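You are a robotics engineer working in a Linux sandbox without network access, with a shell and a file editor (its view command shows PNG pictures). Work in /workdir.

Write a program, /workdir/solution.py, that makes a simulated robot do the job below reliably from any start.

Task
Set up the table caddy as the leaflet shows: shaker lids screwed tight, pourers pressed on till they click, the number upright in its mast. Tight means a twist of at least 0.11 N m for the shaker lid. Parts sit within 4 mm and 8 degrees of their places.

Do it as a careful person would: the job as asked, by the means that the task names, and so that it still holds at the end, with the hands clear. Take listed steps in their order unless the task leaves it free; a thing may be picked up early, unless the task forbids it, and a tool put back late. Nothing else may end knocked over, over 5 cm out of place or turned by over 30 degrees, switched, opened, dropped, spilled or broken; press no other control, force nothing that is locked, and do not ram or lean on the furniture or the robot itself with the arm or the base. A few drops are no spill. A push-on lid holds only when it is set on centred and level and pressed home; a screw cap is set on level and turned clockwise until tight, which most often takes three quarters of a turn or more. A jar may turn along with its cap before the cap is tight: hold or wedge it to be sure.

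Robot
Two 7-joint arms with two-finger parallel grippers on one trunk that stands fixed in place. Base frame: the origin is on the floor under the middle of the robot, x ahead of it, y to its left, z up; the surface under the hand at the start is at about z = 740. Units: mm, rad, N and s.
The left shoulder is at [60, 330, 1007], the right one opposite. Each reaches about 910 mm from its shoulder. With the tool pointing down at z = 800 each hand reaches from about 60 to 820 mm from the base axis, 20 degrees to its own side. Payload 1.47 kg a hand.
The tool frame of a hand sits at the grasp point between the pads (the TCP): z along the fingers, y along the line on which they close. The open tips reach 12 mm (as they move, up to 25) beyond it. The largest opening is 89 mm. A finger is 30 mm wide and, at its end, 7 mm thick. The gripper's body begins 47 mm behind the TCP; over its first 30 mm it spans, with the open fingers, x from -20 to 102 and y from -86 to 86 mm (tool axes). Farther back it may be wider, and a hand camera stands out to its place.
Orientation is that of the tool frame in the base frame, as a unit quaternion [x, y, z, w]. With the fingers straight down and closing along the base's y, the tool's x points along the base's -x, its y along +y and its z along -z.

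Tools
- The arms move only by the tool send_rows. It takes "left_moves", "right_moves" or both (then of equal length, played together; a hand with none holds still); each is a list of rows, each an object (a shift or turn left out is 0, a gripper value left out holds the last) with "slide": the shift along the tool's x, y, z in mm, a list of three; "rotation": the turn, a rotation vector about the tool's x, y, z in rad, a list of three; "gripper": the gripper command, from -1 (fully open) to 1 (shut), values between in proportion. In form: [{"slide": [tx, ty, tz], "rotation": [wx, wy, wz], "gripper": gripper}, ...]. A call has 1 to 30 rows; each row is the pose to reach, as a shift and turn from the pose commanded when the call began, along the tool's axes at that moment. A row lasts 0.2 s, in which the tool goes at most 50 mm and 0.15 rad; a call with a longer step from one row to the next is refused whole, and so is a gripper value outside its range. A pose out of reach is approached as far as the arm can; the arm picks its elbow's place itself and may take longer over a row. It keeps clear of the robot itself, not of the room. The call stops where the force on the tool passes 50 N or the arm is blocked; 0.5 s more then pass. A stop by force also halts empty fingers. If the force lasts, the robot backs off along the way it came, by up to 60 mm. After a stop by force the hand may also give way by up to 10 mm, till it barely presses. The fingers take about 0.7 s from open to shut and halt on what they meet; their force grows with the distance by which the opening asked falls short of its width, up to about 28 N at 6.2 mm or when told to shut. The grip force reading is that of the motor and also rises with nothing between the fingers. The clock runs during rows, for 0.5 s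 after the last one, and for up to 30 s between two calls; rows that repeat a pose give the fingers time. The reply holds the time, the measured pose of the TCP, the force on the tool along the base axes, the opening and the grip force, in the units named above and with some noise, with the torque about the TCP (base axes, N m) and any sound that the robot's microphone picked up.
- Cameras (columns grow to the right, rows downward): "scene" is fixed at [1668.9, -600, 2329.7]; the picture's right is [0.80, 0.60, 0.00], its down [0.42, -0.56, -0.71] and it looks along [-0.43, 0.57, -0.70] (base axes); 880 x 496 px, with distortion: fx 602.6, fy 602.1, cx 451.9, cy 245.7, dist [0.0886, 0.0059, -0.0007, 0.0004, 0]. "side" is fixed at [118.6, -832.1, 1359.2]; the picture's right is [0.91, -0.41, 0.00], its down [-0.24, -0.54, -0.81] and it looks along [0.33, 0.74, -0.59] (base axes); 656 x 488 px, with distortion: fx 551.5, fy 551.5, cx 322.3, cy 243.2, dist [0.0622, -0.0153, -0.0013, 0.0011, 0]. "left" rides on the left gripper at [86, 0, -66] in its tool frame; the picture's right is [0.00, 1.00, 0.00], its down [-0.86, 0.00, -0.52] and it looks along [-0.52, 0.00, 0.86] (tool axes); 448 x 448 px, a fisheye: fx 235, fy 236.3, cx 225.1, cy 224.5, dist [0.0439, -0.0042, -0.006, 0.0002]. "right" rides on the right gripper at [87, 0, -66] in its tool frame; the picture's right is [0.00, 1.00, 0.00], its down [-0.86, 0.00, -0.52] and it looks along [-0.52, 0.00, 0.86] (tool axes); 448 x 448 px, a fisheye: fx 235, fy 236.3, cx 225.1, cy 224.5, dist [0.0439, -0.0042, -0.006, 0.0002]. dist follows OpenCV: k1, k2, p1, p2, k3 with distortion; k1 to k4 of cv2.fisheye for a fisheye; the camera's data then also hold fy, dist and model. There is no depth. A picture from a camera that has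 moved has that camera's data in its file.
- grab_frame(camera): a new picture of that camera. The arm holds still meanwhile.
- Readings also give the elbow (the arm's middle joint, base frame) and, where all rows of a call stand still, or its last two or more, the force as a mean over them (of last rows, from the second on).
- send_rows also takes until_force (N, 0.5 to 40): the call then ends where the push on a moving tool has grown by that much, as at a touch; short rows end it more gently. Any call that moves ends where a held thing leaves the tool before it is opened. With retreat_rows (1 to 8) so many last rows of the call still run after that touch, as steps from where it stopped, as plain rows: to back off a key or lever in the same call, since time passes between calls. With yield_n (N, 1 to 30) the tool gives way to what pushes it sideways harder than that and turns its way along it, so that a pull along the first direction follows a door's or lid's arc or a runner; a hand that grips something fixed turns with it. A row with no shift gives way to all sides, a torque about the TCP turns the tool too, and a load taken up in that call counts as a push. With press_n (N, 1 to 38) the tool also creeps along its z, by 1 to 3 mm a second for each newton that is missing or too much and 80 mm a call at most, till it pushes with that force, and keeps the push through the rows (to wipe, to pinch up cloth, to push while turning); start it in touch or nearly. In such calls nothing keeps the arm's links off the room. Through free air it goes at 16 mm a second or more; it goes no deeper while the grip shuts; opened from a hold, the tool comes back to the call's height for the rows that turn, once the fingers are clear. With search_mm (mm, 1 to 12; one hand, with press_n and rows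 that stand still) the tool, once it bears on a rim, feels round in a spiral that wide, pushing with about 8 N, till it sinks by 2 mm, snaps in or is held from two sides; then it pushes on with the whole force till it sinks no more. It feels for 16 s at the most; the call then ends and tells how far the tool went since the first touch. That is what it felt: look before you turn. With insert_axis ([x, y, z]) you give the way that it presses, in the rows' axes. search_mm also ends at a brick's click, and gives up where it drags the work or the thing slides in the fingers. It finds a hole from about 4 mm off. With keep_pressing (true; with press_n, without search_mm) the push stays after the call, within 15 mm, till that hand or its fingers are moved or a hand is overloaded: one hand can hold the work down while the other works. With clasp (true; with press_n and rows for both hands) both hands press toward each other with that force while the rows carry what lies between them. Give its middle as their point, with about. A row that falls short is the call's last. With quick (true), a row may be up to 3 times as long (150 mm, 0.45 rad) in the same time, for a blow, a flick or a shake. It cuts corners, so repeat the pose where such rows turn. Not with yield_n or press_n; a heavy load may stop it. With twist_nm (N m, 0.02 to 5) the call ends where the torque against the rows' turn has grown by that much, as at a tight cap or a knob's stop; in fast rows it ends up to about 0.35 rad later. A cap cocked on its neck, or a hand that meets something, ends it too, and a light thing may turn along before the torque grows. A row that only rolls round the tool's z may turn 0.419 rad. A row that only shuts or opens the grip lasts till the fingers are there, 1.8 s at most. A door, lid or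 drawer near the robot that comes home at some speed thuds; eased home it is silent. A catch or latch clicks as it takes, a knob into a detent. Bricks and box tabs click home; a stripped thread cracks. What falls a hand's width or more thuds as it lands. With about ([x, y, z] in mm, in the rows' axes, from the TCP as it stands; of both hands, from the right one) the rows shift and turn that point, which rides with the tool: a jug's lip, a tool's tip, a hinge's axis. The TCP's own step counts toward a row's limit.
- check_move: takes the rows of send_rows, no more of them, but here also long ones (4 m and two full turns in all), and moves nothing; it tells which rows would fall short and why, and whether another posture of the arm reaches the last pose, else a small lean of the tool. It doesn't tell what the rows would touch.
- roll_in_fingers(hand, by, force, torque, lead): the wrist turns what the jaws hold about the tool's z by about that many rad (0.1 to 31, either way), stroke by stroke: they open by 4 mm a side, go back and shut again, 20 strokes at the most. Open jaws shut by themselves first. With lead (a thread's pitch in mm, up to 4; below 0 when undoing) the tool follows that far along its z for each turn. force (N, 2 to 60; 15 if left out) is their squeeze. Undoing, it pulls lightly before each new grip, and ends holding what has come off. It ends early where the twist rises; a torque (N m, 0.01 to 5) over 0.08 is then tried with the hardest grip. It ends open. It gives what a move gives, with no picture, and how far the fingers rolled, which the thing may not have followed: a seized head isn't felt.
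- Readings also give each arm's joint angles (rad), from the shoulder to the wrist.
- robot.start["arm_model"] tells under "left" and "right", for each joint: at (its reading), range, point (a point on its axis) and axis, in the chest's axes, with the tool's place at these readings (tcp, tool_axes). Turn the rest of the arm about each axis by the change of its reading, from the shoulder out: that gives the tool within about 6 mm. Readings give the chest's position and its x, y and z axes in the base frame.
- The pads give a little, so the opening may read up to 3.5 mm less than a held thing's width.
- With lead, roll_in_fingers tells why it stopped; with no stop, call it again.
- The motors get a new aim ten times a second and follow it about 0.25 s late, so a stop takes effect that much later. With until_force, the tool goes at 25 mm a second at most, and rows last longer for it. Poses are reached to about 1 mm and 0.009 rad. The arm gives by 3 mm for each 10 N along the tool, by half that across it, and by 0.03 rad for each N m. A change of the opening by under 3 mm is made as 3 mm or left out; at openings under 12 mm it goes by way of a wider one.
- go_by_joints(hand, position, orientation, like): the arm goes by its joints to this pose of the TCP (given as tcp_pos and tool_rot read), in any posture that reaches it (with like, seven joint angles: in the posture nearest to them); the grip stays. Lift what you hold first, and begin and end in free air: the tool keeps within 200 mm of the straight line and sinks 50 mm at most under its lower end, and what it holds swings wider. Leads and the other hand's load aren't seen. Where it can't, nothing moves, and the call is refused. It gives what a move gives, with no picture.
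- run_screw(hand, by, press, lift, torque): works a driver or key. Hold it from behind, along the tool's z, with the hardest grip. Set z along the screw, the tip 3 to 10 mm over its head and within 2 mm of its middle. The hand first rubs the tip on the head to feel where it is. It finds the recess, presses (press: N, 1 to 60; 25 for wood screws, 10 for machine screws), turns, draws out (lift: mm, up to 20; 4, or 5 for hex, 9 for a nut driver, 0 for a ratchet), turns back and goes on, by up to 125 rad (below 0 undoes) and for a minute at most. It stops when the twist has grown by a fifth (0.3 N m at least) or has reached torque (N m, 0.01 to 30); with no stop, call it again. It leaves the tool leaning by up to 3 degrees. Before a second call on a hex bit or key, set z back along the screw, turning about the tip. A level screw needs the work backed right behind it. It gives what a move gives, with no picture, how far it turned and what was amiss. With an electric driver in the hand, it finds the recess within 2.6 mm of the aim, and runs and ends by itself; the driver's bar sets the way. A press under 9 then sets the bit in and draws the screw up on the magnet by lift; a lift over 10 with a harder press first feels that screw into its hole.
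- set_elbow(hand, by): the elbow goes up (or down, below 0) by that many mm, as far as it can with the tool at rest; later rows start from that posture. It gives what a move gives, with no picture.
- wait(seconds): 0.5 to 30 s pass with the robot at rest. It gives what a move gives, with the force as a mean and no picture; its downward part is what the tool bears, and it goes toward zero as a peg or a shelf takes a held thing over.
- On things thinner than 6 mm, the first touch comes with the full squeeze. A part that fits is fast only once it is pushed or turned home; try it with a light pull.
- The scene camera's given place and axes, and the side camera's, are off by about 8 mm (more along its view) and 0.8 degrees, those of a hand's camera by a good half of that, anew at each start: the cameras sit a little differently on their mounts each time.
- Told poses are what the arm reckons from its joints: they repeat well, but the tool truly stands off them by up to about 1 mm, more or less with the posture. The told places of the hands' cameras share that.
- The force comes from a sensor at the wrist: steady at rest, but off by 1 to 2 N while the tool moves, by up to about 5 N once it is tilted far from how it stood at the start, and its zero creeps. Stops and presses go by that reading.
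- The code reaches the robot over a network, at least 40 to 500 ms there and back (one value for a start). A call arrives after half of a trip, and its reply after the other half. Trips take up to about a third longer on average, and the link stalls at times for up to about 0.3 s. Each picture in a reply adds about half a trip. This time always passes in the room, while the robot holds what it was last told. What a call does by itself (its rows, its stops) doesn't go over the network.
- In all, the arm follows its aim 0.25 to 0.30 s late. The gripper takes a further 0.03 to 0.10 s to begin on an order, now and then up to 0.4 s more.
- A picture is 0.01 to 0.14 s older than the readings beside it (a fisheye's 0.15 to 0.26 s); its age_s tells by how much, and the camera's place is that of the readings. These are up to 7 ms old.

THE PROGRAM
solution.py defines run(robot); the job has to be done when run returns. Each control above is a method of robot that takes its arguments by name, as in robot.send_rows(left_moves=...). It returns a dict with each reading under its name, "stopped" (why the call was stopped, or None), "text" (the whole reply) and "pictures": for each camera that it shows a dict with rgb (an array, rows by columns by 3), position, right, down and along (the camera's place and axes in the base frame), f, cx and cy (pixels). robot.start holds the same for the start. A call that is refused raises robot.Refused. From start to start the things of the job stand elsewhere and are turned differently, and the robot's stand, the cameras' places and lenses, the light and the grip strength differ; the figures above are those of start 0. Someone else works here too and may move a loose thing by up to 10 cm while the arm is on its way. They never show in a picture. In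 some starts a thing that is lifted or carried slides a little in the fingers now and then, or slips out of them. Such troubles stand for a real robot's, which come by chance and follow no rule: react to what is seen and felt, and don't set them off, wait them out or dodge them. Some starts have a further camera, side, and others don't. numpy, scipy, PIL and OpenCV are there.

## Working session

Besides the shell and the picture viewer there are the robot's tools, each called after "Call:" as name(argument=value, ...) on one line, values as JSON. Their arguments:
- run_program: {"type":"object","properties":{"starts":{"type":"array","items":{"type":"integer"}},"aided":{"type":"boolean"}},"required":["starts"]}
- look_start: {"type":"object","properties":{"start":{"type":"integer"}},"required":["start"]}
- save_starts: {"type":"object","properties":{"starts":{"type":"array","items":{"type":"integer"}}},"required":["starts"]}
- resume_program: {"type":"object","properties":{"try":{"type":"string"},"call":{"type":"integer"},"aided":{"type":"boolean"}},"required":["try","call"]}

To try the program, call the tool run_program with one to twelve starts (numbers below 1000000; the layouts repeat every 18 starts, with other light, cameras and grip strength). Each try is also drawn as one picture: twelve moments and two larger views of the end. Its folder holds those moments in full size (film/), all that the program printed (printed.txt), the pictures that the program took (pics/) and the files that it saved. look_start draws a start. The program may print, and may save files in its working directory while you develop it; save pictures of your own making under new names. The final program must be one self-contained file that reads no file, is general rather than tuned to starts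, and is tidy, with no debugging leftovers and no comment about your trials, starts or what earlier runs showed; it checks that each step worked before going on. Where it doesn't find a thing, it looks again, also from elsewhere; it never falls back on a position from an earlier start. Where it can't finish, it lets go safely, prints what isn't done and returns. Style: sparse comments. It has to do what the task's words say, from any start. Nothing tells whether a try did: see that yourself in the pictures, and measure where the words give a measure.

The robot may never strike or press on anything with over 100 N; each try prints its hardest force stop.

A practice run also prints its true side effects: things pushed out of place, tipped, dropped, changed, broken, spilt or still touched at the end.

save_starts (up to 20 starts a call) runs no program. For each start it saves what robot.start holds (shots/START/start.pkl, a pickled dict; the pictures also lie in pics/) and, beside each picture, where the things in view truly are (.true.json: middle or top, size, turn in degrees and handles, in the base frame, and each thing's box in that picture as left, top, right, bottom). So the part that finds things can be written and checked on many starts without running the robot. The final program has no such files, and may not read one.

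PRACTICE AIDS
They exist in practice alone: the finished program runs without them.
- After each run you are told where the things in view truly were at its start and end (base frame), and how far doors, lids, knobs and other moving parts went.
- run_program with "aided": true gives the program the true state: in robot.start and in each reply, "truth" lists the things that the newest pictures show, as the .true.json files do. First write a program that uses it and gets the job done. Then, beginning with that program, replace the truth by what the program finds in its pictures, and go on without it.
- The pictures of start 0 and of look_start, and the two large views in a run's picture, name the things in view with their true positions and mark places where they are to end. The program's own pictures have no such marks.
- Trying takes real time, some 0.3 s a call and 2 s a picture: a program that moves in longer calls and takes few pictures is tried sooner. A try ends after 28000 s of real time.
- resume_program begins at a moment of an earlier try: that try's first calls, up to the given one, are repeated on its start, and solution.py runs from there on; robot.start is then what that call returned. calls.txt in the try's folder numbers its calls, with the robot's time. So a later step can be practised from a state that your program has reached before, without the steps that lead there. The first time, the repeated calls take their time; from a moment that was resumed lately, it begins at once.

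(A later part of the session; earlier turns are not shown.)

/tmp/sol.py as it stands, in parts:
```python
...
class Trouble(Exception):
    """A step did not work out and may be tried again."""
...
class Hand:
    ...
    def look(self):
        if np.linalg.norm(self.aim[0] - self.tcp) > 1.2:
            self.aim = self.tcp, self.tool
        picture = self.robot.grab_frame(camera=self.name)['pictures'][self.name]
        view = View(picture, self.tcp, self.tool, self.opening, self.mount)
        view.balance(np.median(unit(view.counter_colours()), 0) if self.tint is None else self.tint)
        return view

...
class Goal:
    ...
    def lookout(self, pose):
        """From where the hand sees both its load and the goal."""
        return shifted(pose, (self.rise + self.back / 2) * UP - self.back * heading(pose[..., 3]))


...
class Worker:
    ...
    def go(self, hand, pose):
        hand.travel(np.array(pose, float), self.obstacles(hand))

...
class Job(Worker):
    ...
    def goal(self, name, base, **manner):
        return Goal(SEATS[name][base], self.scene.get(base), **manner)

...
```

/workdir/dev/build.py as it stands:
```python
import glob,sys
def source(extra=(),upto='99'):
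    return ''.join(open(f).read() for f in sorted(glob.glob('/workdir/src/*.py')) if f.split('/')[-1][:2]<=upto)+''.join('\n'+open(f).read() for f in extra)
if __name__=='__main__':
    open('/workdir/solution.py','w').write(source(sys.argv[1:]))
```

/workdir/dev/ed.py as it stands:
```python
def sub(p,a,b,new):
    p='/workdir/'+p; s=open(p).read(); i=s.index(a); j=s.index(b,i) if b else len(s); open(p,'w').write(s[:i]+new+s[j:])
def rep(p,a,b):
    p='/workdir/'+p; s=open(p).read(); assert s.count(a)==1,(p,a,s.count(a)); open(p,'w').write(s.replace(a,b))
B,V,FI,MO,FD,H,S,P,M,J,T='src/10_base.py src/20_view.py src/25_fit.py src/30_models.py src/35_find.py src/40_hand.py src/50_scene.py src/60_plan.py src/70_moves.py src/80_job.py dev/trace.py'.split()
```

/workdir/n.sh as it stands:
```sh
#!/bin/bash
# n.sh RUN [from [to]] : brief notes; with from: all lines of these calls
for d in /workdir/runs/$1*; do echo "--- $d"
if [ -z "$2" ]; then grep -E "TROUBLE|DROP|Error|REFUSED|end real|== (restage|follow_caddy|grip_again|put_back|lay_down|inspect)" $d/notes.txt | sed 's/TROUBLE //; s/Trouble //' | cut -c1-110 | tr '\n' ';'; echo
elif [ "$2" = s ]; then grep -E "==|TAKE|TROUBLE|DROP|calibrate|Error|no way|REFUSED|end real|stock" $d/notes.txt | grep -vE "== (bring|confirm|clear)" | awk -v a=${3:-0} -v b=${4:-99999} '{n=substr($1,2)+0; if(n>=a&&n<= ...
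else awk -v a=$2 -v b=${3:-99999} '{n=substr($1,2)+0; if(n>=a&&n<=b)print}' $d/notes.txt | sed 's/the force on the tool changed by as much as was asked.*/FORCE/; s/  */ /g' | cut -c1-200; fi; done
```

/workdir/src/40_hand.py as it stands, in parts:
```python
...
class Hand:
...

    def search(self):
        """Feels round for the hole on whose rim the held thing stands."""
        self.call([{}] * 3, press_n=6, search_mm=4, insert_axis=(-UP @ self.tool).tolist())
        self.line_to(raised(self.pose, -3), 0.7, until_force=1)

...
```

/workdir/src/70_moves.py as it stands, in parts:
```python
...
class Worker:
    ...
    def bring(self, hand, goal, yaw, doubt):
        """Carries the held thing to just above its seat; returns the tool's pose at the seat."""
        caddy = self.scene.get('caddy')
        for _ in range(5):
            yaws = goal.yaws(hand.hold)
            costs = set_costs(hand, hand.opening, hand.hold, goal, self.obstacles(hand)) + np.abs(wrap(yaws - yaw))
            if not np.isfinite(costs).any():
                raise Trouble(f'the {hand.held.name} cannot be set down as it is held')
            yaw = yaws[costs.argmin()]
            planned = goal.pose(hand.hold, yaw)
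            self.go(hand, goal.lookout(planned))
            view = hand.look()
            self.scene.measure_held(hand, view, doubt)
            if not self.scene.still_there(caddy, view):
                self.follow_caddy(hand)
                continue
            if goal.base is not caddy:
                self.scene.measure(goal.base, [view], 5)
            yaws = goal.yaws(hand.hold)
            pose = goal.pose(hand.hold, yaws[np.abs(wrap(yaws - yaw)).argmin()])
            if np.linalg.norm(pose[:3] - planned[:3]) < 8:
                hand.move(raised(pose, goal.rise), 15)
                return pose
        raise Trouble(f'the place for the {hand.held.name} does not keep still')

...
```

Call:
run_program(starts=[180,181,182,183,184,185,186,187])

```text
start 180: the program ran to its end; ended at 1047 s after 603 calls; force stops 0; side effects: none; picture: runs/047_start180/film.png
truly, at the start (base frame, mm): table caddy middle [349.0, -108.0, 756.0], turned 173.0 degrees; cheese shaker middle [357.0, 268.0, 777.0], turned 34.0 degrees; chili shaker middle [524.0, 119.0, 777.0], turned 66.0 degrees; herb shaker middle [332.0, 129.0, 777.0], turned -65.0 degrees; oil cruet middle [370.0, 24.0, 793.0], turned 67.0 degrees; vinegar cruet middle [510.0, -9.0, 793.0], turned -47.0 degrees; number mast middle [503.0, -246.0, 815.0], turned -96.0 degrees; table number card middle [494.0, -330.0, 776.0], turned -96.0 degrees; shaker lid middle [322.0, -335.0, 749.0], turned -35.0 degrees; shaker lid middle [577.0, -235.0, 749.0], turned 84.0 degrees; shaker lid middle [410.0, -291.0, 749.0], turned -101.0 degrees; pourer middle [300.0, -265.0, 755.0], turned 7.0 degrees; pourer middle [383.0, -478.0, 755.0], turned 168.0 degrees; number holder middle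 [498.0, -290.0, 751.0], turned -96.0 degrees; caddy leaflet middle [692.0, 30.0, 873.0], turned -88.0 degrees
truly, at the end (base frame, mm): table caddy middle [349.0, -110.0, 756.0], turned 172.0 degrees; cheese shaker middle [421.0, -83.0, 785.0], turned 3.0 degrees; chili shaker middle [354.0, -75.0, 785.0], turned 26.0 degrees; herb shaker middle [286.0, -65.0, 785.0], turned -88.0 degrees; oil cruet middle [412.0, -157.0, 801.0], turned 66.0 degrees; vinegar cruet middle [277.0, -137.0, 801.0], turned -47.0 degrees; number mast middle [344.0, -147.0, 818.0], turned 172.0 degrees; table number card middle [344.0, -147.0, 907.0], turned -8.0 degrees; shaker lid middle [354.0, -75.0, 819.0], turned -172.0 degrees; shaker lid middle [421.0, -83.0, 819.0], turned -97.0 degrees; shaker lid middle [286.0, -65.0, 819.0], turned 129.0 degrees; pourer middle [412.0, -157.0, 863.0], turned -130.0 degrees; pourer middle [277.0, -137.0, 863.0], turned -58.0 degrees; portion collar middle [340.0, 480.0, 746.0], turned -90.0 degrees; portion collar middle [340.0, 545.0, 746.0], turned -90.0 degrees; pump knob middle [440.0, 435.0, 751.0], turned -90.0 degrees

start 181: the program ran to its end; ended at 1228 s after 745 calls; force stops 0; side effects: none; picture: runs/047_start181/film.png
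truly, at the start (base frame, mm): table caddy middle [629.0, -37.0, 756.0], turned -91.0 degrees; cheese shaker middle [749.0, -54.0, 777.0], turned 104.0 degrees; chili shaker middle [596.0, 263.0, 777.0], turned 101.0 degrees; herb shaker middle [720.0, 146.0, 777.0], turned 130.0 degrees; oil cruet middle [488.0, -92.0, 793.0], turned 13.0 degrees; vinegar cruet middle [559.0, 171.0, 793.0], turned -119.0 degrees; number mast middle [723.0, -267.0, 815.0], turned -110.0 degrees; table number card middle [693.0, -346.0, 776.0], turned -110.0 degrees; shaker lid middle [441.0, 86.0, 749.0], turned -144.0 degrees; shaker lid middle [574.0, -315.0, 749.0], turned 63.0 degrees; shaker lid middle [483.0, -210.0, 749.0], turned -44.0 degrees; pourer middle [467.0, -442.0, 755.0], turned -171.0 degrees; pourer middle [572.0, -199.0, 755.0], turned -145.0 degrees; number holder middle [707.0, -309.0, 751.0], turned -110.0 degrees
truly, at the end (base frame, mm): table caddy middle [627.0, -37.0, 756.0], turned -91.0 degrees; cheese shaker middle [593.0, 31.0, 785.0], turned -21.0 degrees; chili shaker middle [593.0, -36.0, 785.0], turned 33.0 degrees; herb shaker middle [592.0, -105.0, 785.0], turned 94.0 degrees; oil cruet middle [666.0, 30.0, 801.0], turned 13.0 degrees; vinegar cruet middle [663.0, -106.0, 801.0], turned -149.0 degrees; number mast middle [665.0, -38.0, 818.0], turned -91.0 degrees; table number card middle [664.0, -39.0, 907.0], turned -91.0 degrees; shaker lid middle [593.0, 31.0, 819.0], turned -59.0 degrees; shaker lid middle [593.0, -36.0, 819.0], turned -171.0 degrees; shaker lid middle [592.0, -105.0, 819.0], turned -89.0 degrees; pourer middle [663.0, -106.0, 863.0], turned -83.0 degrees; pourer middle [666.0, 30.0, 863.0], turned 143.0 degrees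; portion collar middle [540.0, 480.0, 746.0], turned -90.0 degrees; portion collar middle [540.0, 545.0, 746.0], turned -90.0 degrees; guide bush middle [550.0, 620.0, 747.0], turned -90.0 degrees
Trouble: the lid is not where it was

start 182: the program ran to its end; ended at 1258 s after 644 calls; force stops 0; side effects: none; picture: runs/047_start182/film.png
truly, at the start (base frame, mm): table caddy middle [580.0, 44.0, 756.0], turned 3.0 degrees; cheese shaker middle [564.0, -154.0, 777.0], turned 171.0 degrees; chili shaker middle [623.0, 349.0, 777.0], turned -175.0 degrees; herb shaker middle [654.0, -143.0, 777.0], turned 123.0 degrees; oil cruet middle [704.0, 274.0, 793.0], turned 93.0 degrees; vinegar cruet middle [753.0, 166.0, 793.0], turned -63.0 degrees; number mast middle [719.0, -248.0, 815.0], turned -79.0 degrees; table number card middle [735.0, -332.0, 776.0], turned -79.0 degrees; shaker lid middle [504.0, -320.0, 749.0], turned -142.0 degrees; shaker lid middle [501.0, -416.0, 749.0], turned -140.0 degrees; shaker lid middle [610.0, -361.0, 749.0], turned 131.0 degrees; pourer middle [530.0, -247.0, 755.0], turned 161.0 degrees; pourer middle [746.0, -98.0, 755.0], turned -55.0 degrees
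truly, at the end (base frame, mm): table caddy middle [580.0, 42.0, 756.0], turned 4.0 degrees; cheese shaker middle [514.0, 3.0, 785.0], turned 166.0 degrees; chili shaker middle [583.0, 8.0, 785.0], turned 174.0 degrees; herb shaker middle [650.0, 13.0, 785.0], turned 127.0 degrees; oil cruet middle [511.0, 75.0, 801.0], turned 103.0 degrees; vinegar cruet middle [647.0, 83.0, 801.0], turned -113.0 degrees; number mast middle [578.0, 78.0, 818.0], turned 3.0 degrees; table number card middle [577.0, 78.0, 907.0], turned 2.0 degrees; shaker lid middle [650.0, 13.0, 819.0], turned -19.0 degrees; shaker lid middle [583.0, 8.0, 819.0], turned 34.0 degrees; shaker lid middle [514.0, 3.0, 819.0], turned -53.0 degrees; pourer middle [647.0, 83.0, 863.0], turned 88.0 degrees; pourer middle [511.0, 75.0, 863.0], turned 132.0 degrees; portion collar middle [540.0, 480.0, 746.0], turned -90.0 degrees; portion collar middle [540.0, 545.0, 746.0], turned -90.0 degrees; guide bush middle [550.0, 620.0, 747.0], turned -90.0 degrees

start 183: the program ran to its end; ended at 1209 s after 718 calls; force stops 0; side effects: none; picture: runs/047_start183/film.png
truly, at the start (base frame, mm): table caddy middle [498.0, -48.0, 756.0], turned 88.0 degrees; cheese shaker middle [489.0, 168.0, 777.0], turned 15.0 degrees; chili shaker middle [412.0, 196.0, 777.0], turned -75.0 degrees; herb shaker middle [283.0, 123.0, 777.0], turned 125.0 degrees; oil cruet middle [359.0, 62.0, 793.0], turned 22.0 degrees; vinegar cruet middle [310.0, 210.0, 793.0], turned 14.0 degrees; number mast middle [505.0, -220.0, 815.0], turned -90.0 degrees; table number card middle [505.0, -305.0, 776.0], turned -90.0 degrees; shaker lid middle [330.0, -439.0, 749.0], turned -76.0 degrees; shaker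 lid middle [376.0, -269.0, 749.0], turned 50.0 degrees; shaker lid middle [328.0, -33.0, 749.0], turned 146.0 degrees; pourer middle [269.0, -279.0, 755.0], turned -43.0 degrees; pourer middle [627.0, -269.0, 755.0], turned 25.0 degrees; number holder middle [505.0, -265.0, 751.0], turned -90.0 degrees; caddy leaflet middle [688.0, 18.0, 873.0], turned -91.0 degrees
truly, at the end (base frame, mm): table caddy middle [496.0, -47.0, 756.0], turned 90.0 degrees; cheese shaker middle [532.0, -115.0, 785.0], turned -11.0 degrees; chili shaker middle [531.0, -47.0, 785.0], turned -104.0 degrees; herb shaker middle [531.0, 21.0, 785.0], turned 64.0 degrees; oil cruet middle [460.0, -114.0, 801.0], turned 21.0 degrees; vinegar cruet middle [460.0, 22.0, 801.0], turned 14.0 degrees; number mast middle [460.0, -46.0, 818.0], turned -90.0 degrees; table number card middle [460.0, -46.0, 907.0], turned -90.0 degrees; shaker lid middle [531.0, 21.0, 819.0], turned -162.0 degrees; shaker lid middle [532.0, -115.0, 819.0], turned -75.0 degrees; shaker lid middle [531.0, -47.0, 819.0], turned -32.0 degrees; pourer middle [460.0, -114.0, 863.0], turned 129.0 degrees; pourer middle [460.0, 22.0, 863.0], turned 143.0 degrees; portion collar middle [340.0, 480.0, 746.0], turned -90.0 degrees; portion collar middle [340.0, 545.0, 746.0], turned -90.0 degrees; pump knob middle [440.0, 435.0, 751.0], turned -90.0 degrees
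Trouble: the cheese is not where it was

start 184: the program ran to its end; ended at 955 s after 587 calls; force stops 0; side effects: none; picture: runs/047_start184/film.png
truly, at the start (base frame, mm): table caddy middle [419.0, -40.0, 756.0], turned -150.0 degrees; cheese shaker middle [293.0, 213.0, 777.0], turned 8.0 degrees; chili shaker middle [376.0, 370.0, 777.0], turned -93.0 degrees; herb shaker middle [448.0, 259.0, 777.0], turned 90.0 degrees; oil cruet middle [361.0, 131.0, 793.0], turned -132.0 degrees; vinegar cruet middle [508.0, 146.0, 793.0], turned 117.0 degrees; number mast middle [430.0, -216.0, 815.0], turned -80.0 degrees; table number card middle [444.0, -300.0, 776.0], turned -80.0 degrees; shaker lid middle [300.0, -251.0, 749.0], turned 151.0 degrees; shaker lid middle [420.0, -445.0, 749.0], turned 55.0 degrees; shaker lid middle [630.0, -216.0, 749.0], turned -75.0 degrees; pourer middle [525.0, -316.0, 755.0], turned -115.0 degrees; pourer middle [303.0, -398.0, 755.0], turned -170.0 degrees; number holder middle [437.0, -260.0, 751.0], turned -80.0 degrees; caddy leaflet middle [678.0, 62.0, 873.0], turned -88.0 degrees
truly, at the end (base frame, mm): table caddy middle [420.0, -41.0, 756.0], turned -150.0 degrees; cheese shaker middle [462.0, 24.0, 785.0], turned -73.0 degrees; chili shaker middle [403.0, -12.0, 785.0], turned -122.0 degrees; herb shaker middle [344.0, -44.0, 785.0], turned 86.0 degrees; oil cruet middle [498.0, -39.0, 801.0], turned -128.0 degrees; vinegar cruet middle [380.0, -108.0, 801.0], turned 117.0 degrees; number mast middle [439.0, -74.0, 818.0], turned -150.0 degrees; table number card middle [438.0, -73.0, 907.0], turned -150.0 degrees; shaker lid middle [462.0, 24.0, 819.0], turned -83.0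 degrees; shaker lid middle [344.0, -44.0, 819.0], turned -49.0 degrees; shaker lid middle [403.0, -12.0, 819.0], turned -154.0 degrees; pourer middle [498.0, -39.0, 863.0], turned 89.0 degrees; pourer middle [380.0, -108.0, 863.0], turned 102.0 degrees; portion collar middle [340.0, 480.0, 746.0], turned -90.0 degrees; portion collar middle [340.0, 545.0, 746.0], turned -90.0 degrees; pump knob middle [440.0, 435.0, 751.0], turned -90.0 degrees

start 185: the program ran to its end; ended at 1320 s after 708 calls; force stops 0; side effects: none; picture: runs/047_start185/film.png
truly, at the start (base frame, mm): table caddy middle [529.0, -35.0, 756.0], turned -5.0 degrees; cheese shaker middle [465.0, 223.0, 777.0], turned 91.0 degrees; chili shaker middle [600.0, 302.0, 777.0], turned -168.0 degrees; herb shaker middle [455.0, 112.0, 777.0], turned -141.0 degrees; oil cruet middle [364.0, 71.0, 793.0], turned -53.0 degrees; vinegar cruet middle [615.0, 152.0, 793.0], turned 76.0 degrees; number mast middle [619.0, -264.0, 815.0], turned -84.0 degrees; table number card middle [628.0, -348.0, 776.0], turned -84.0 degrees; shaker lid middle [411.0, -302.0, 749.0], turned -172.0 degrees; shaker lid middle [720.0, -290.0, 749.0], turned 153.0 degrees; shaker lid middle [413.0, -388.0, 749.0], turned 9.0 degrees; pourer middle [427.0, -187.0, 755.0], turned 160.0 degrees; pourer middle [487.0, -321.0, 755.0], turned -170.0 degrees; caddy leaflet middle [779.0, -11.0, 873.0], turned -90.0 degrees; number holder middle [623.0, -308.0, 751.0], turned -84.0 degrees; pump knob middle [540.0, 435.0, 751.0], turned -90.0 degrees
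truly, at the end (base frame, mm): table caddy middle [529.0, -34.0, 756.0], turned -6.0 degrees; cheese shaker middle [459.0, -62.0, 785.0], turned 74.0 degrees; chili shaker middle [526.0, -68.0, 785.0], turned -177.0 degrees; herb shaker middle [594.0, -74.0, 785.0], turned -152.0 degrees; oil cruet middle [466.0, 10.0, 801.0], turned -53.0 degrees; vinegar cruet middle [601.0, -3.0, 801.0], turned 76.0 degrees; number mast middle [533.0, 2.0, 818.0], turned -6.0 degrees; table number card middle [532.0, 1.0, 907.0], turned -6.0 degrees; shaker lid middle [526.0, -68.0, 819.0], turned 15.0 degrees; shaker lid middle [459.0, -62.0, 819.0], turned 46.0 degrees; shaker lid middle [594.0, -74.0, 819.0], turned -170.0 degrees; pourer middle [601.0, -3.0, 863.0], turned 123.0 degrees; pourer middle [466.0, 10.0, 863.0], turned 101.0 degrees; portion collar middle [440.0, 480.0, 746.0], turned -90.0 degrees; portion collar middle [440.0, 545.0, 746.0], turned -90.0 degrees; guide bush middle [450.0, 620.0, 747.0], turned -90.0 degrees
Trouble: the lid is not where it was

start 186: the program ran to its end; ended at 1075 s after 618 calls; force stops 0; side effects: none; picture: runs/047_start186/film.png
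truly, at the start (base frame, mm): table caddy middle [641.0, -28.0, 756.0], turned -88.0 degrees; cheese shaker middle [436.0, 6.0, 777.0], turned -124.0 degrees; chili shaker middle [651.0, 210.0, 777.0], turned -128.0 degrees; herb shaker middle [488.0, 218.0, 777.0], turned -85.0 degrees; oil cruet middle [484.0, 112.0, 793.0], turned 174.0 degrees; vinegar cruet middle [627.0, 303.0, 793.0], turned 180.0 degrees; number mast middle [697.0, -199.0, 815.0], turned -98.0 degrees; table number card middle [685.0, -283.0, 776.0], turned -98.0 degrees; shaker lid middle [578.0, -369.0, 749.0], turned 10.0 degrees; shaker lid middle [474.0, -254.0, 749.0], turned -98.0 degrees; shaker lid middle [471.0, -138.0, 749.0], turned 103.0 degrees; pourer middle [403.0, -180.0, 755.0], turned 169.0 degrees; pourer middle [554.0, -276.0, 755.0], turned -174.0 degrees; number holder middle [691.0, -244.0, 751.0], turned -98.0 degrees
truly, at the end (base frame, mm): table caddy middle [639.0, -29.0, 756.0], turned -89.0 degrees; cheese shaker middle [603.0, 40.0, 785.0], turned -146.0 degrees; chili shaker middle [604.0, -28.0, 785.0], turned -146.0 degrees; herb shaker middle [606.0, -97.0, 785.0], turned -104.0 degrees; oil cruet middle [676.0, 40.0, 801.0], turned 174.0 degrees; vinegar cruet middle [679.0, -96.0, 801.0], turned -131.0 degrees; number mast middle [677.0, -28.0, 818.0], turned -89.0 degrees; table number card middle [677.0, -28.0, 907.0], turned -89.0 degrees; shaker lid middle [604.0, -28.0, 819.0], turned -148.0 degrees; shaker lid middle [606.0, -97.0, 819.0], turned 153.0 degrees; shaker lid middle [603.0, 40.0, 819.0], turned -29.0 degrees; pourer middle [679.0, -96.0, 863.0], turned 148.0 degrees; pourer middle [676.0, 40.0, 863.0], turned 80.0 degrees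; portion collar middle [490.0, 480.0, 746.0], turned -90.0 degrees; portion collar middle [490.0, 545.0, 746.0], turned -90.0 degrees; guide bush middle [500.0, 620.0, 747.0], turned -90.0 degrees

start 187: the program ran to its end; ended at 1804 s after 939 calls; force stops 0; side effects: none; picture: runs/047_start187/film.png
truly, at the start (base frame, mm): table caddy middle [555.0, 10.0, 756.0], turned 152.0 degrees; cheese shaker middle [512.0, 208.0, 777.0], turned 1.0 degrees; chili shaker middle [686.0, 284.0, 777.0], turned -38.0 degrees; herb shaker middle [658.0, 205.0, 777.0], turned -74.0 degrees; oil cruet middle [737.0, 82.0, 793.0], turned -31.0 degrees; vinegar cruet middle [741.0, -21.0, 793.0], turned 54.0 degrees; number mast middle [716.0, -255.0, 815.0], turned -91.0 degrees; table number card middle [715.0, -340.0, 776.0], turned -91.0 degrees; shaker lid middle [619.0, -186.0, 749.0], turned -92.0 degrees; shaker lid middle [849.0, -277.0, 749.0], turned -2.0 degrees; shaker lid middle [697.0, -474.0, 749.0], turned 106.0 degrees; pourer middle [604.0, -290.0, 755.0], turned -43.0 degrees; pourer middle [478.0, -166.0, 755.0], turned -38.0 degrees; number holder middle [716.0, -300.0, 751.0], turned -91.0 degrees
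truly, at the end (base frame, mm): table caddy middle [555.0, 13.0, 756.0], turned 149.0 degrees; cheese shaker middle [633.0, 9.0, 785.0], turned -42.0 degrees; chili shaker middle [573.0, 42.0, 785.0], turned -64.0 degrees; herb shaker middle [515.0, 77.0, 785.0], turned 158.0 degrees; oil cruet middle [596.0, -52.0, 801.0], turned 42.0 degrees; vinegar cruet middle [479.0, 17.0, 801.0], turned 114.0 degrees; number mast middle [536.0, -19.0, 818.0], turned -31.0 degrees; table number card middle [537.0, -19.0, 907.0], turned -31.0 degrees; shaker lid middle [633.0, 9.0, 819.0], turned 64.0 degrees; shaker lid middle [515.0, 77.0, 819.0], turned 11.0 degrees; shaker lid middle [573.0, 42.0, 819.0], turned -109.0 degrees; pourer middle [479.0, 17.0, 863.0], turned 146.0 degrees; pourer middle [596.0, -52.0, 863.0], turned -77.0 degrees; portion collar middle [540.0, 480.0, 746.0], turned -90.0 degrees; portion collar middle [540.0, 545.0, 746.0], turned -90.0 degrees; guide bush middle [550.0, 620.0, 747.0], turned -90.0 degrees
Trouble: the cheese slipped out of the hand
Trouble: the lid slipped out of the hand
Trouble: the oil does not go in
```

```bash
cd /workdir; ./n.sh 047; cat > chk.sh <<'E'
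#!/bin/bash
for d in /workdir/runs/$1*; do echo "$(basename $d) twists: $(awk '/twist [0-9-]/{t=$NF} /== screw_lid/{l=1} /== confirm/{if(l)printf "%s ",t; l=0}' $d/notes.txt) snaps $(grep -c snap $d/notes.txt) brings $(grep -c '== bring' $d/notes.txt) searches $(grep -c search_mm $d/notes.txt) thuds $(grep -c thud $d/notes.txt) reach $(grep -c 'out of reach' $d/notes.txt)"; done
E
chmod +x chk.sh; ./chk.sh 047; ./n.sh 047_start187 s | cut -c1-120 | grep -v stock | sed -n '1,200p' | awk '/oil/{p=1} p' | head -30
```

```text
--- /workdir/runs/047_start180
[461 824s] == restage pourer ;[587 1026s] == inspect;[603 1047s] end real 1197;
--- /workdir/runs/047_start181
[228 390s] Lost the lid is not where it was;[526 894s] == restage pourer ;[589 989s] == restage pourer ;[727 1205s] == inspect;[745 1228s] end real 1413;
--- /workdir/runs/047_start182
[406 828s] == restage pourer ;[481 963s] == restage pourer ;[619 1218s] == inspect;[644 1258s] end real 1358;
--- /workdir/runs/047_start183
[80 140s] Lost the cheese is not where it was;[530 909s] == restage pourer ;[700 1184s] == inspect;[718 1208s] end real 1375;
--- /workdir/runs/047_start184
[396 673s] == restage pourer ;[455 760s] == restage pourer ;[571 935s] == inspect;[587 955s] end real 1140;
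--- /workdir/runs/047_start185
[241 459s] Lost the lid is not where it was;[493 946s] == restage pourer ;[562 1067s] == restage pourer ;[692 1295s] == inspect;[708 1320s] end real 1470;
--- /workdir/runs/047_start186
[473 839s] == restage pourer ;[599 1048s] == inspect;[618 1074s] end real 1227;
--- /workdir/runs/047_start187
[88 169s] the cheese slipped out of the hand;[148 254s] == restage cheese ;[148 254s] == restage cheese ;[170 327s] == restage cheese ;[283 522s] the lid slipped out of the hand;[628 1269s] the oil does not go in;[629 1271s] == put_back left;[916 1769s] == inspect;[939 1804s] end real 1930;
047_start180 twists: 0.243 0.181 0.190  snaps 2 brings 12 searches 0 thuds 0 reach 0
047_start181 twists: 0.181 0.211 0.393  snaps 2 brings 13 searches 0 thuds 0 reach 0
047_start182 twists: 0.212 0.192 0.246  snaps 2 brings 12 searches 0 thuds 0 reach 0
047_start183 twists: 0.275 0.188 0.184  snaps 2 brings 14 searches 0 thuds 0 reach 0
047_start184 twists: 0.195 0.249 0.195  snaps 2 brings 12 searches 0 thuds 0 reach 0
047_start185 twists: 0.193 0.198 0.186  snaps 2 brings 12 searches 0 thuds 0 reach 0
047_start186 twists: 0.205 0.260 0.222  snaps 2 brings 12 searches 0 thuds 0 reach 0
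047_start187 twists: 0.189 0.183 0.200  snaps 2 brings 17 searches 4 thuds 0 reach 0
[571 1103s] == seat_jar oil
[577 1115s] TAKE oil left cost 1.8 yaw -30 lean 16 set -110
[628 1269s] TROUBLE Trouble the oil does not go in
[629 1271s] == put_back left
[697 1372s] == seat_jar oil
[700 1395s] TAKE oil left cost 2.0 yaw -20 lean 16 set 40
[725 1439s] == seat_jar vinegar
[725 1439s] TAKE vinegar left cost 2.4 yaw -10 lean 24 set 50
[748 1481s] == press_pourer oil
[753 1490s] TAKE pourer right cost 2.1 yaw 141 lean 48 set -80
[784 1541s] == press_home pourer
[805 1576s] == press_pourer vinegar
[805 1576s] TAKE pourer right cost 6.2 yaw 137 lean 48 set 150
[833 1625s] == press_home pourer
[851 1656s] == seat_mast mast
[851 1656s] TAKE mast right cost 1.1 yaw -91 lean 0 set 329
[875 1696s] == caught right
[883 1705s] == slot_card card
[883 1705s] TAKE card right cost 0.9 yaw -91 lean 0 set 329
[903 1738s] == enter_slot right   
[909 1757s] == caught right
[916 1769s] == inspect
[939 1804s] end real 1930
```

```bash
cd /workdir && ./n.sh 047_start187 575 628 | grep -v look | sed 's/ j .* \(FORCE\)/ \1/; s/ j [-0-9. ]*//' | cut -c1-170 | head -90
```

```text
--- /workdir/runs/047_start187
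[575 1111s] > r 0 {'off': 0.5} [ 383. -257.4 1004.7] -39.7 11.7 F [0.2, -0.6, -0.1] Tz 0.01 w 60.4
[576 1113s] > r 0 {'off': 0.4} [ 346.2 -353.9 1035.3] -44.9 5.8 F [0.0, -0.5, 0.3] Tz 0.01 w 60.4
[577 1115s] > r 0 {'off': 0.5} [ 310.2 -450.4 1050.2] -50.1 -0.1 F [0.1, -0.8, 0.1] Tz 0.0 w 60.4
[577 1115s] TAKE oil left cost 1.8 yaw -30 lean 16 set -110
[578 1116s] > l 1 {'g': np.float64(-0.36)} [ 310. 450. 1050.1] 50.1 -0.1 F [0.4, 0.2, -0.8] Tz 0.01 w 60.8
[579 1119s] > l 0 {'off': 0.8} [ 411. 362.9 1026.7] 30.9 3.6 F [0.4, 0.2, -0.8] Tz 0.01 w 60.8
[580 1120s] > l 0 {'off': 0.6} [493.2 293. 994.4] 15.5 6.5 F [0.3, -0.1, -0.5] Tz 0.0 w 60.8
[581 1122s] > l 0 {'off': 0.6} [573.8 223. 962.8] 0.5 9.8 F [0.4, 0.1, -0.6] Tz 0.0 w 60.8
[582 1124s] > l 0 {'off': 0.9} [655.5 152.5 932.2] -14.7 12.8 F [0.1, 0.2, -0.6] Tz -0.01 w 60.8
[583 1126s] > l 0 {'off': 0.4} [736.3 82.4 908. ] -30.1 15.9 F [0.4, 0.3, -1.0] Tz -0.02 w 60.8
[584 1128s] > l 7 {'until_force': 12} [736.5 82.5 884.4] -30.1 15.9 F [0.4, 0.2, -0.4] Tz 0.0 w 60.8
[585 1128s] fit 287 oil v 74 (12, 12, 0, 0, 0, 0) score 0.54 seen 1.00 d [-0.7 -0.1 0. ] 
[585 1128s] fit 288 oil v 74 (2.5, 2.5, 2.5, 0, 0, 0.0) score 0.56 seen 1.00 d [-0.2 -0.4 2.1] 
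[585 1128s] fit 289 oil v 74 (2.5, 2.5, 2.5, 0, 0, 0.0) score 0.56 seen 1.00 d [-0.3 -0.4 2.1] 
[586 1130s] > l 3 [736.2 81.9 872.5] -30.1 15.9 F [0.3, 0.3, -0.4] Tz 0.0 w 60.8
[587 1133s] > l 14 {'until_force': 8} [735.9 81.9 814.6] -30.1 15.9 F [0.4, 0.0, -0.5] Tz 0.01 w 60.8
[588 1133s] fit 290 oil v 75 (5, 5, 0, 0, 0, 0) score 0.59 seen 0.93 d [-1. -0. 0.] 
[588 1133s] fit 291 oil v 75 (2.5, 2.5, 2.5, 0, 0, 0.0) score 0.63 seen 0.92 d [-0.6 -0.3 1.3] 
[588 1133s] fit 292 oil v 75 (2.5, 2.5, 2.5, 0, 0, 0.0) score 0.63 seen 0.92 d [-0.6 -0.3 1.3] 
[589 1136s] > l 1 {'g': 1} [736. 82.2 814.9] -30.0 16.0 F [0.5, 0.1, -0.5] Tz 0.0 w 42.0
[590 1138s] > l 5 [735.6 82.3 842.8] -30.0 15.9 F [0.4, 0.2, -0.6] Tz -0.01 w 35.5
[590 1138s] == bring left 
[591 1140s] > l 5 [735.3 82.3 906.1] -30.1 15.9 F [0.3, 0.2, -2.3] Tz -0.01 w 35.5
[592 1142s] > l 0 {'off': 0.8} [685.5 34.1 946.5] -59.0 15.8 F [0.5, 0.1, -2.3] Tz -0.01 w 35.5
[593 1144s] > l 0 {'off': 0.3} [634.8 -15.3 941.1] -88.1 15.9 F [0.6, 0.3, -2.2] Tz -0.01 w 35.5
[594 1145s] > l 0 {'off': 0.6} [597.1 -51.5 941.9] -110.0 15.9 F [0.4, 0.3, -2.4] Tz 0.01 w 35.5
[595 1150s] > l 19 {'until_force': 12} [596.4 -51.8 858.7] -109.9 15.9 F [0.4, 0.3, -2.2] Tz 0.0 w 35.5
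[596 1150s] HELD 294 oil v 76 0.35 0.37 0.43 0.37 0.41 0.40 0.46 d [ 1.6 -1.7 -3.4] 
[596 1150s] fit 307 caddy v 76 (12, 12, 0, 0, 0, 4) score 0.78 seen 0.46 d [2.3 1. 0. ] 
[596 1150s] fit 308 caddy v 76 (2.5, 2.5, 2.5, 0, 0, 0.6666666666666666) score 0.79 seen 0.46 d [2.1 1.1 0.3] 
[596 1150s] fit 309 caddy v 76 (2.5, 2.5, 2.5, 0, 0, 0.6666666666666666) score 0.79 seen 0.46 d [2.1 1.1 0.3] 
[597 1152s] > l 3 [597. -50.7 862.3] -109.9 16.1 F [-0.7, -0.4, -1.9] Tz -0.01 w 35.5
[598 1154s] > l 18 {'until_force': 4} [597. -50.5 849.5] -109.9 15.9 F [0.1, 0.2, -0.7] Tz 0.0 w 35.5 FORCE
[599 1172s] > l 3 {'press_n': 6, 'search_mm': 4} [596.6 -50. 855.2] -108.3 16.1 F [0.1, -0.3, 2.9] Tz -0.02 w 30.0{'the left tool went since the first touch': [-0.2, 0.
[600 1173s] > l 7 {'until_force': 1} [596.2 -50. 855.4] -109.0 16.1 F [0.3, -0.1, 1.2] Tz 0.0 w 29.6 FORCE
[601 1175s] > l 3 [597.8 -49.4 862.1] -110.0 15.9 F [0.2, 0.2, -2.4] Tz 0.0 w 24.9
[601 1175s] == bring left 
[602 1177s] > l 5 [598.5 -48.8 934. ] -110.0 15.8 F [0.4, 0.1, -2.4] Tz 0.0 w 24.9
[603 1178s] > l 0 {'off': 0.9} [597.2 -50.1 933.4] -110.0 15.8 F [0.7, 0.3, -2.3] Tz -0.01 w 24.9
[604 1182s] > l 17 {'until_force': 12} [596.9 -50.4 861.6] -110.0 15.8 F [0.4, 0.4, -2.7] Tz 0.01 w 24.9
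[605 1182s] HELD 311 oil v 77 0.22 0.56 0.47 0.55 0.52 0.45 0.55 d [ 3.2 -0.8 -2.2] 
[605 1182s] fit 324 caddy v 77 (12, 12, 0, 0, 0, 4) score 0.77 seen 0.47 d [ 0. -0.1 0. ] 
[605 1182s] fit 325 caddy v 77 (2.5, 2.5, 2.5, 0, 0, 0.6666666666666666) score 0.78 seen 0.46 d [-0.1 -0.1 0.1] 
[605 1182s] fit 326 caddy v 77 (2.5, 2.5, 2.5, 0, 0, 0.6666666666666666) score 0.78 seen 0.46 d [-0.1 -0.1 0.1] 
[606 1185s] > l 3 [596.7 -48.7 860.9] -110.0 15.8 F [0.5, 0.2, -2.4] Tz 0.0 w 24.9
[607 1186s] > l 18 {'until_force': 4} [596.8 -49. 859.5] -110.0 15.7 F [0.1, 0.4, -0.7] Tz 0.01 w 24.9 FORCE
[608 1204s] > l 3 {'press_n': 6, 'search_mm': 4} [597.3 -49.2 859.9] -110.7 15.7 F [0.6, 2.2, 3.8] Tz -0.01 w 24.3{'the left tool went since the first touch': [0.4, -0.
[609 1205s] > l 7 {'until_force': 1} [597.1 -49.2 859.9] -110.3 15.8 F [1.0, 0.7, 0.2] Tz 0.01 w 24.3 FORCE
[610 1206s] > l 3 [596.9 -49. 860.9] -109.7 16.1 F [0.5, 0.3, -2.3] Tz -0.01 w 24.3
[610 1206s] == bring left 
[611 1208s] > l 5 [597.2 -49.1 920.6] -109.2 16.1 F [0.5, 0.1, -2.4] Tz 0.0 w 24.3
[612 1209s] > l 0 {'off': 1.1} [596.9 -49.3 920.1] -110.0 16.1 F [0.3, 0.6, -2.2] Tz 0.01 w 24.3
[613 1213s] > l 14 {'until_force': 12} [596.7 -49. 860.9] -110.0 16.1 F [0.4, 0.2, -2.5] Tz 0.01 w 24.3
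[614 1213s] HELD 328 oil v 78 0.34 0.51 0.51 0.54 0.54 0.46 0.52 d [ 3.6 -0.4 -1.8] 
[614 1213s] fit 341 caddy v 78 (12, 12, 0, 0, 0, 4) score 0.78 seen 0.47 d [0.3 0.1 0. ] 
[614 1213s] fit 342 caddy v 78 (2.5, 2.5, 2.5, 0, 0, 0.6666666666666666) score 0.78 seen 0.47 d [0.1 0.2 0.2] 
[614 1213s] fit 343 caddy v 78 (2.5, 2.5, 2.5, 0, 0, 0.6666666666666666) score 0.78 seen 0.47 d [0.1 0.2 0.2] 
[615 1215s] > l 3 [596.1 -48.3 860.3] -110.0 16.1 F [0.4, 0.2, -2.3] Tz 0.01 w 24.3
[616 1217s] > l 18 {'until_force': 4} [596.4 -48.9 859.9] -110.0 16.0 F [0.2, 0.4, -0.5] Tz 0.02 w 24.3 FORCE
[617 1234s] > l 3 {'press_n': 6, 'search_mm': 4} [596.2 -49.2 859.9] -109.4 16.0 F [1.0, 1.4, 3.4] Tz 0.04 w 24.3{'the left tool went since the first touch': [0.1, -0.4
[618 1236s] > l 7 {'until_force': 1} [595.3 -48.9 859.8] -109.5 16.1 F [1.3, -0.2, -0.1] Tz 0.02 w 24.3 FORCE
[619 1238s] > l 3 [597.3 -47.6 861.7] -110.2 15.9 F [0.7, -0.3, -2.1] Tz 0.01 w 24.3
[619 1238s] == bring left 
[620 1240s] > l 5 [597.7 -46.4 934.3] -110.2 15.8 F [0.4, 0.5, -2.4] Tz 0.01 w 24.3
[621 1241s] > l 0 {'off': 0.8} [596. -47.8 933.8] -110.1 16.0 F [0.5, 0.3, -2.7] Tz 0.01 w 24.3
[622 1245s] > l 17 {'until_force': 12} [596.4 -47.9 861.1] -110.1 16.0 F [0.5, 0.1, -2.3] Tz 0.0 w 24.3
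[623 1245s] HELD 345 oil v 79 0.25 0.47 0.49 0.49 0.53 0.47 0.56 d [ 3.5 -0.5 -2.6] 
[623 1245s] fit 358 caddy v 79 (12, 12, 0, 0, 0, 4) score 0.78 seen 0.48 d [ 0.7 -0.1 0. ] 
[623 1245s] fit 359 caddy v 79 (2.5, 2.5, 2.5, 0, 0, 0.6666666666666666) score 0.79 seen 0.47 d [ 0.6 -0. 0.2] 
[623 1245s] fit 360 caddy v 79 (2.5, 2.5, 2.5, 0, 0, 0.6666666666666666) score 0.79 seen 0.47 d [ 0.6 -0. 0.2] 
[624 1247s] > l 3 [596.4 -48. 861.7] -110.1 16.0 F [0.4, 0.2, -2.1] Tz 0.0 w 24.3
[625 1249s] > l 19 {'until_force': 4} [596.9 -48.2 860.2] -110.1 16.0 F [0.2, 0.3, -0.6] Tz 0.01 w 24.3 FORCE
[626 1266s] > l 3 {'press_n': 6, 'search_mm': 4} [596.8 -48.7 859.9] -111.2 16.0 F [0.8, 0.6, 3.5] Tz -0.01 w 24.3{'the left tool went since the first touch': [0.0, -0.
[627 1267s] > l 7 {'until_force': 1} [596.5 -48.9 859.8] -110.7 15.9 F [1.3, 0.5, 0.2] Tz 0.01 w 24.3 FORCE
[628 1269s] > l 3 [596. -47.8 861.4] -109.6 16.0 F [0.7, -0.6, -2.0] Tz 0.0 w 24.3
[628 1269s] TROUBLE Trouble the oil does not go in
[628 1269s] == clear
```

```bash
cd /workdir/dev && cat > /tmp/e.py <<'E'
from ed import *
rep(H,"    def search(self):","""    def check_grip(self):
        if self.opening < self.held.width - 4.2:
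            raise Trouble(f'the {self.held.name} has slid in the fingers')

    def search(self):""")
rep(M,"""            self.go(hand, goal.lookout(planned))
            view = hand.look()""","""            hand.check_grip()
            self.go(hand, goal.lookout(planned))
            hand.check_grip()
            view = hand.look()""")
E
PYTHONPATH=.:$PYTHONPATH python3 /tmp/e.py; cd ..; for d in runs/04[0347]_*; do grep -B3 "HELD" $d/notes.txt | awk '/ w [0-9]/{for(i=1;i<=NF;i++)if($i=="w")w=$(i+1)} /HELD/{print $5,w}'; done | sort -k1,1 -k2,2n | awk '{if($1!=p){if(p)print p,lo,hi; p=$1; lo=""; n=0} if(n++<7)lo=lo" "$2; hi=$2} END{print p,lo,hi}'; python3 dev/build.py dev/trace.py
```

```text
card  2.7 2.7 2.7 2.7 2.7 2.7 2.7 2.9
cheese  47.2 47.2 47.2 47.2 47.2 47.2 47.3 48.1
chili  47.1 47.1 47.2 47.2 47.2 47.2 47.3 48.1
herbs  47.2 47.2 47.3 47.3 47.3 47.3 47.5 48.1
lid  45.9 45.9 46.0 46.0 46.0 46.0 46.0 46.9
mast  11.9 12.0 12.0 12.0 12.0 12.0 12.0 12.2
oil  24.3 24.3 24.9 35.5 39.6 39.6 39.6 42.0
pourer  29.4 29.4 29.4 29.4 29.5 29.5 29.5 30.1
vinegar  39.5 40.0 40.4 40.7 40.8 40.9 40.9 42.1
```

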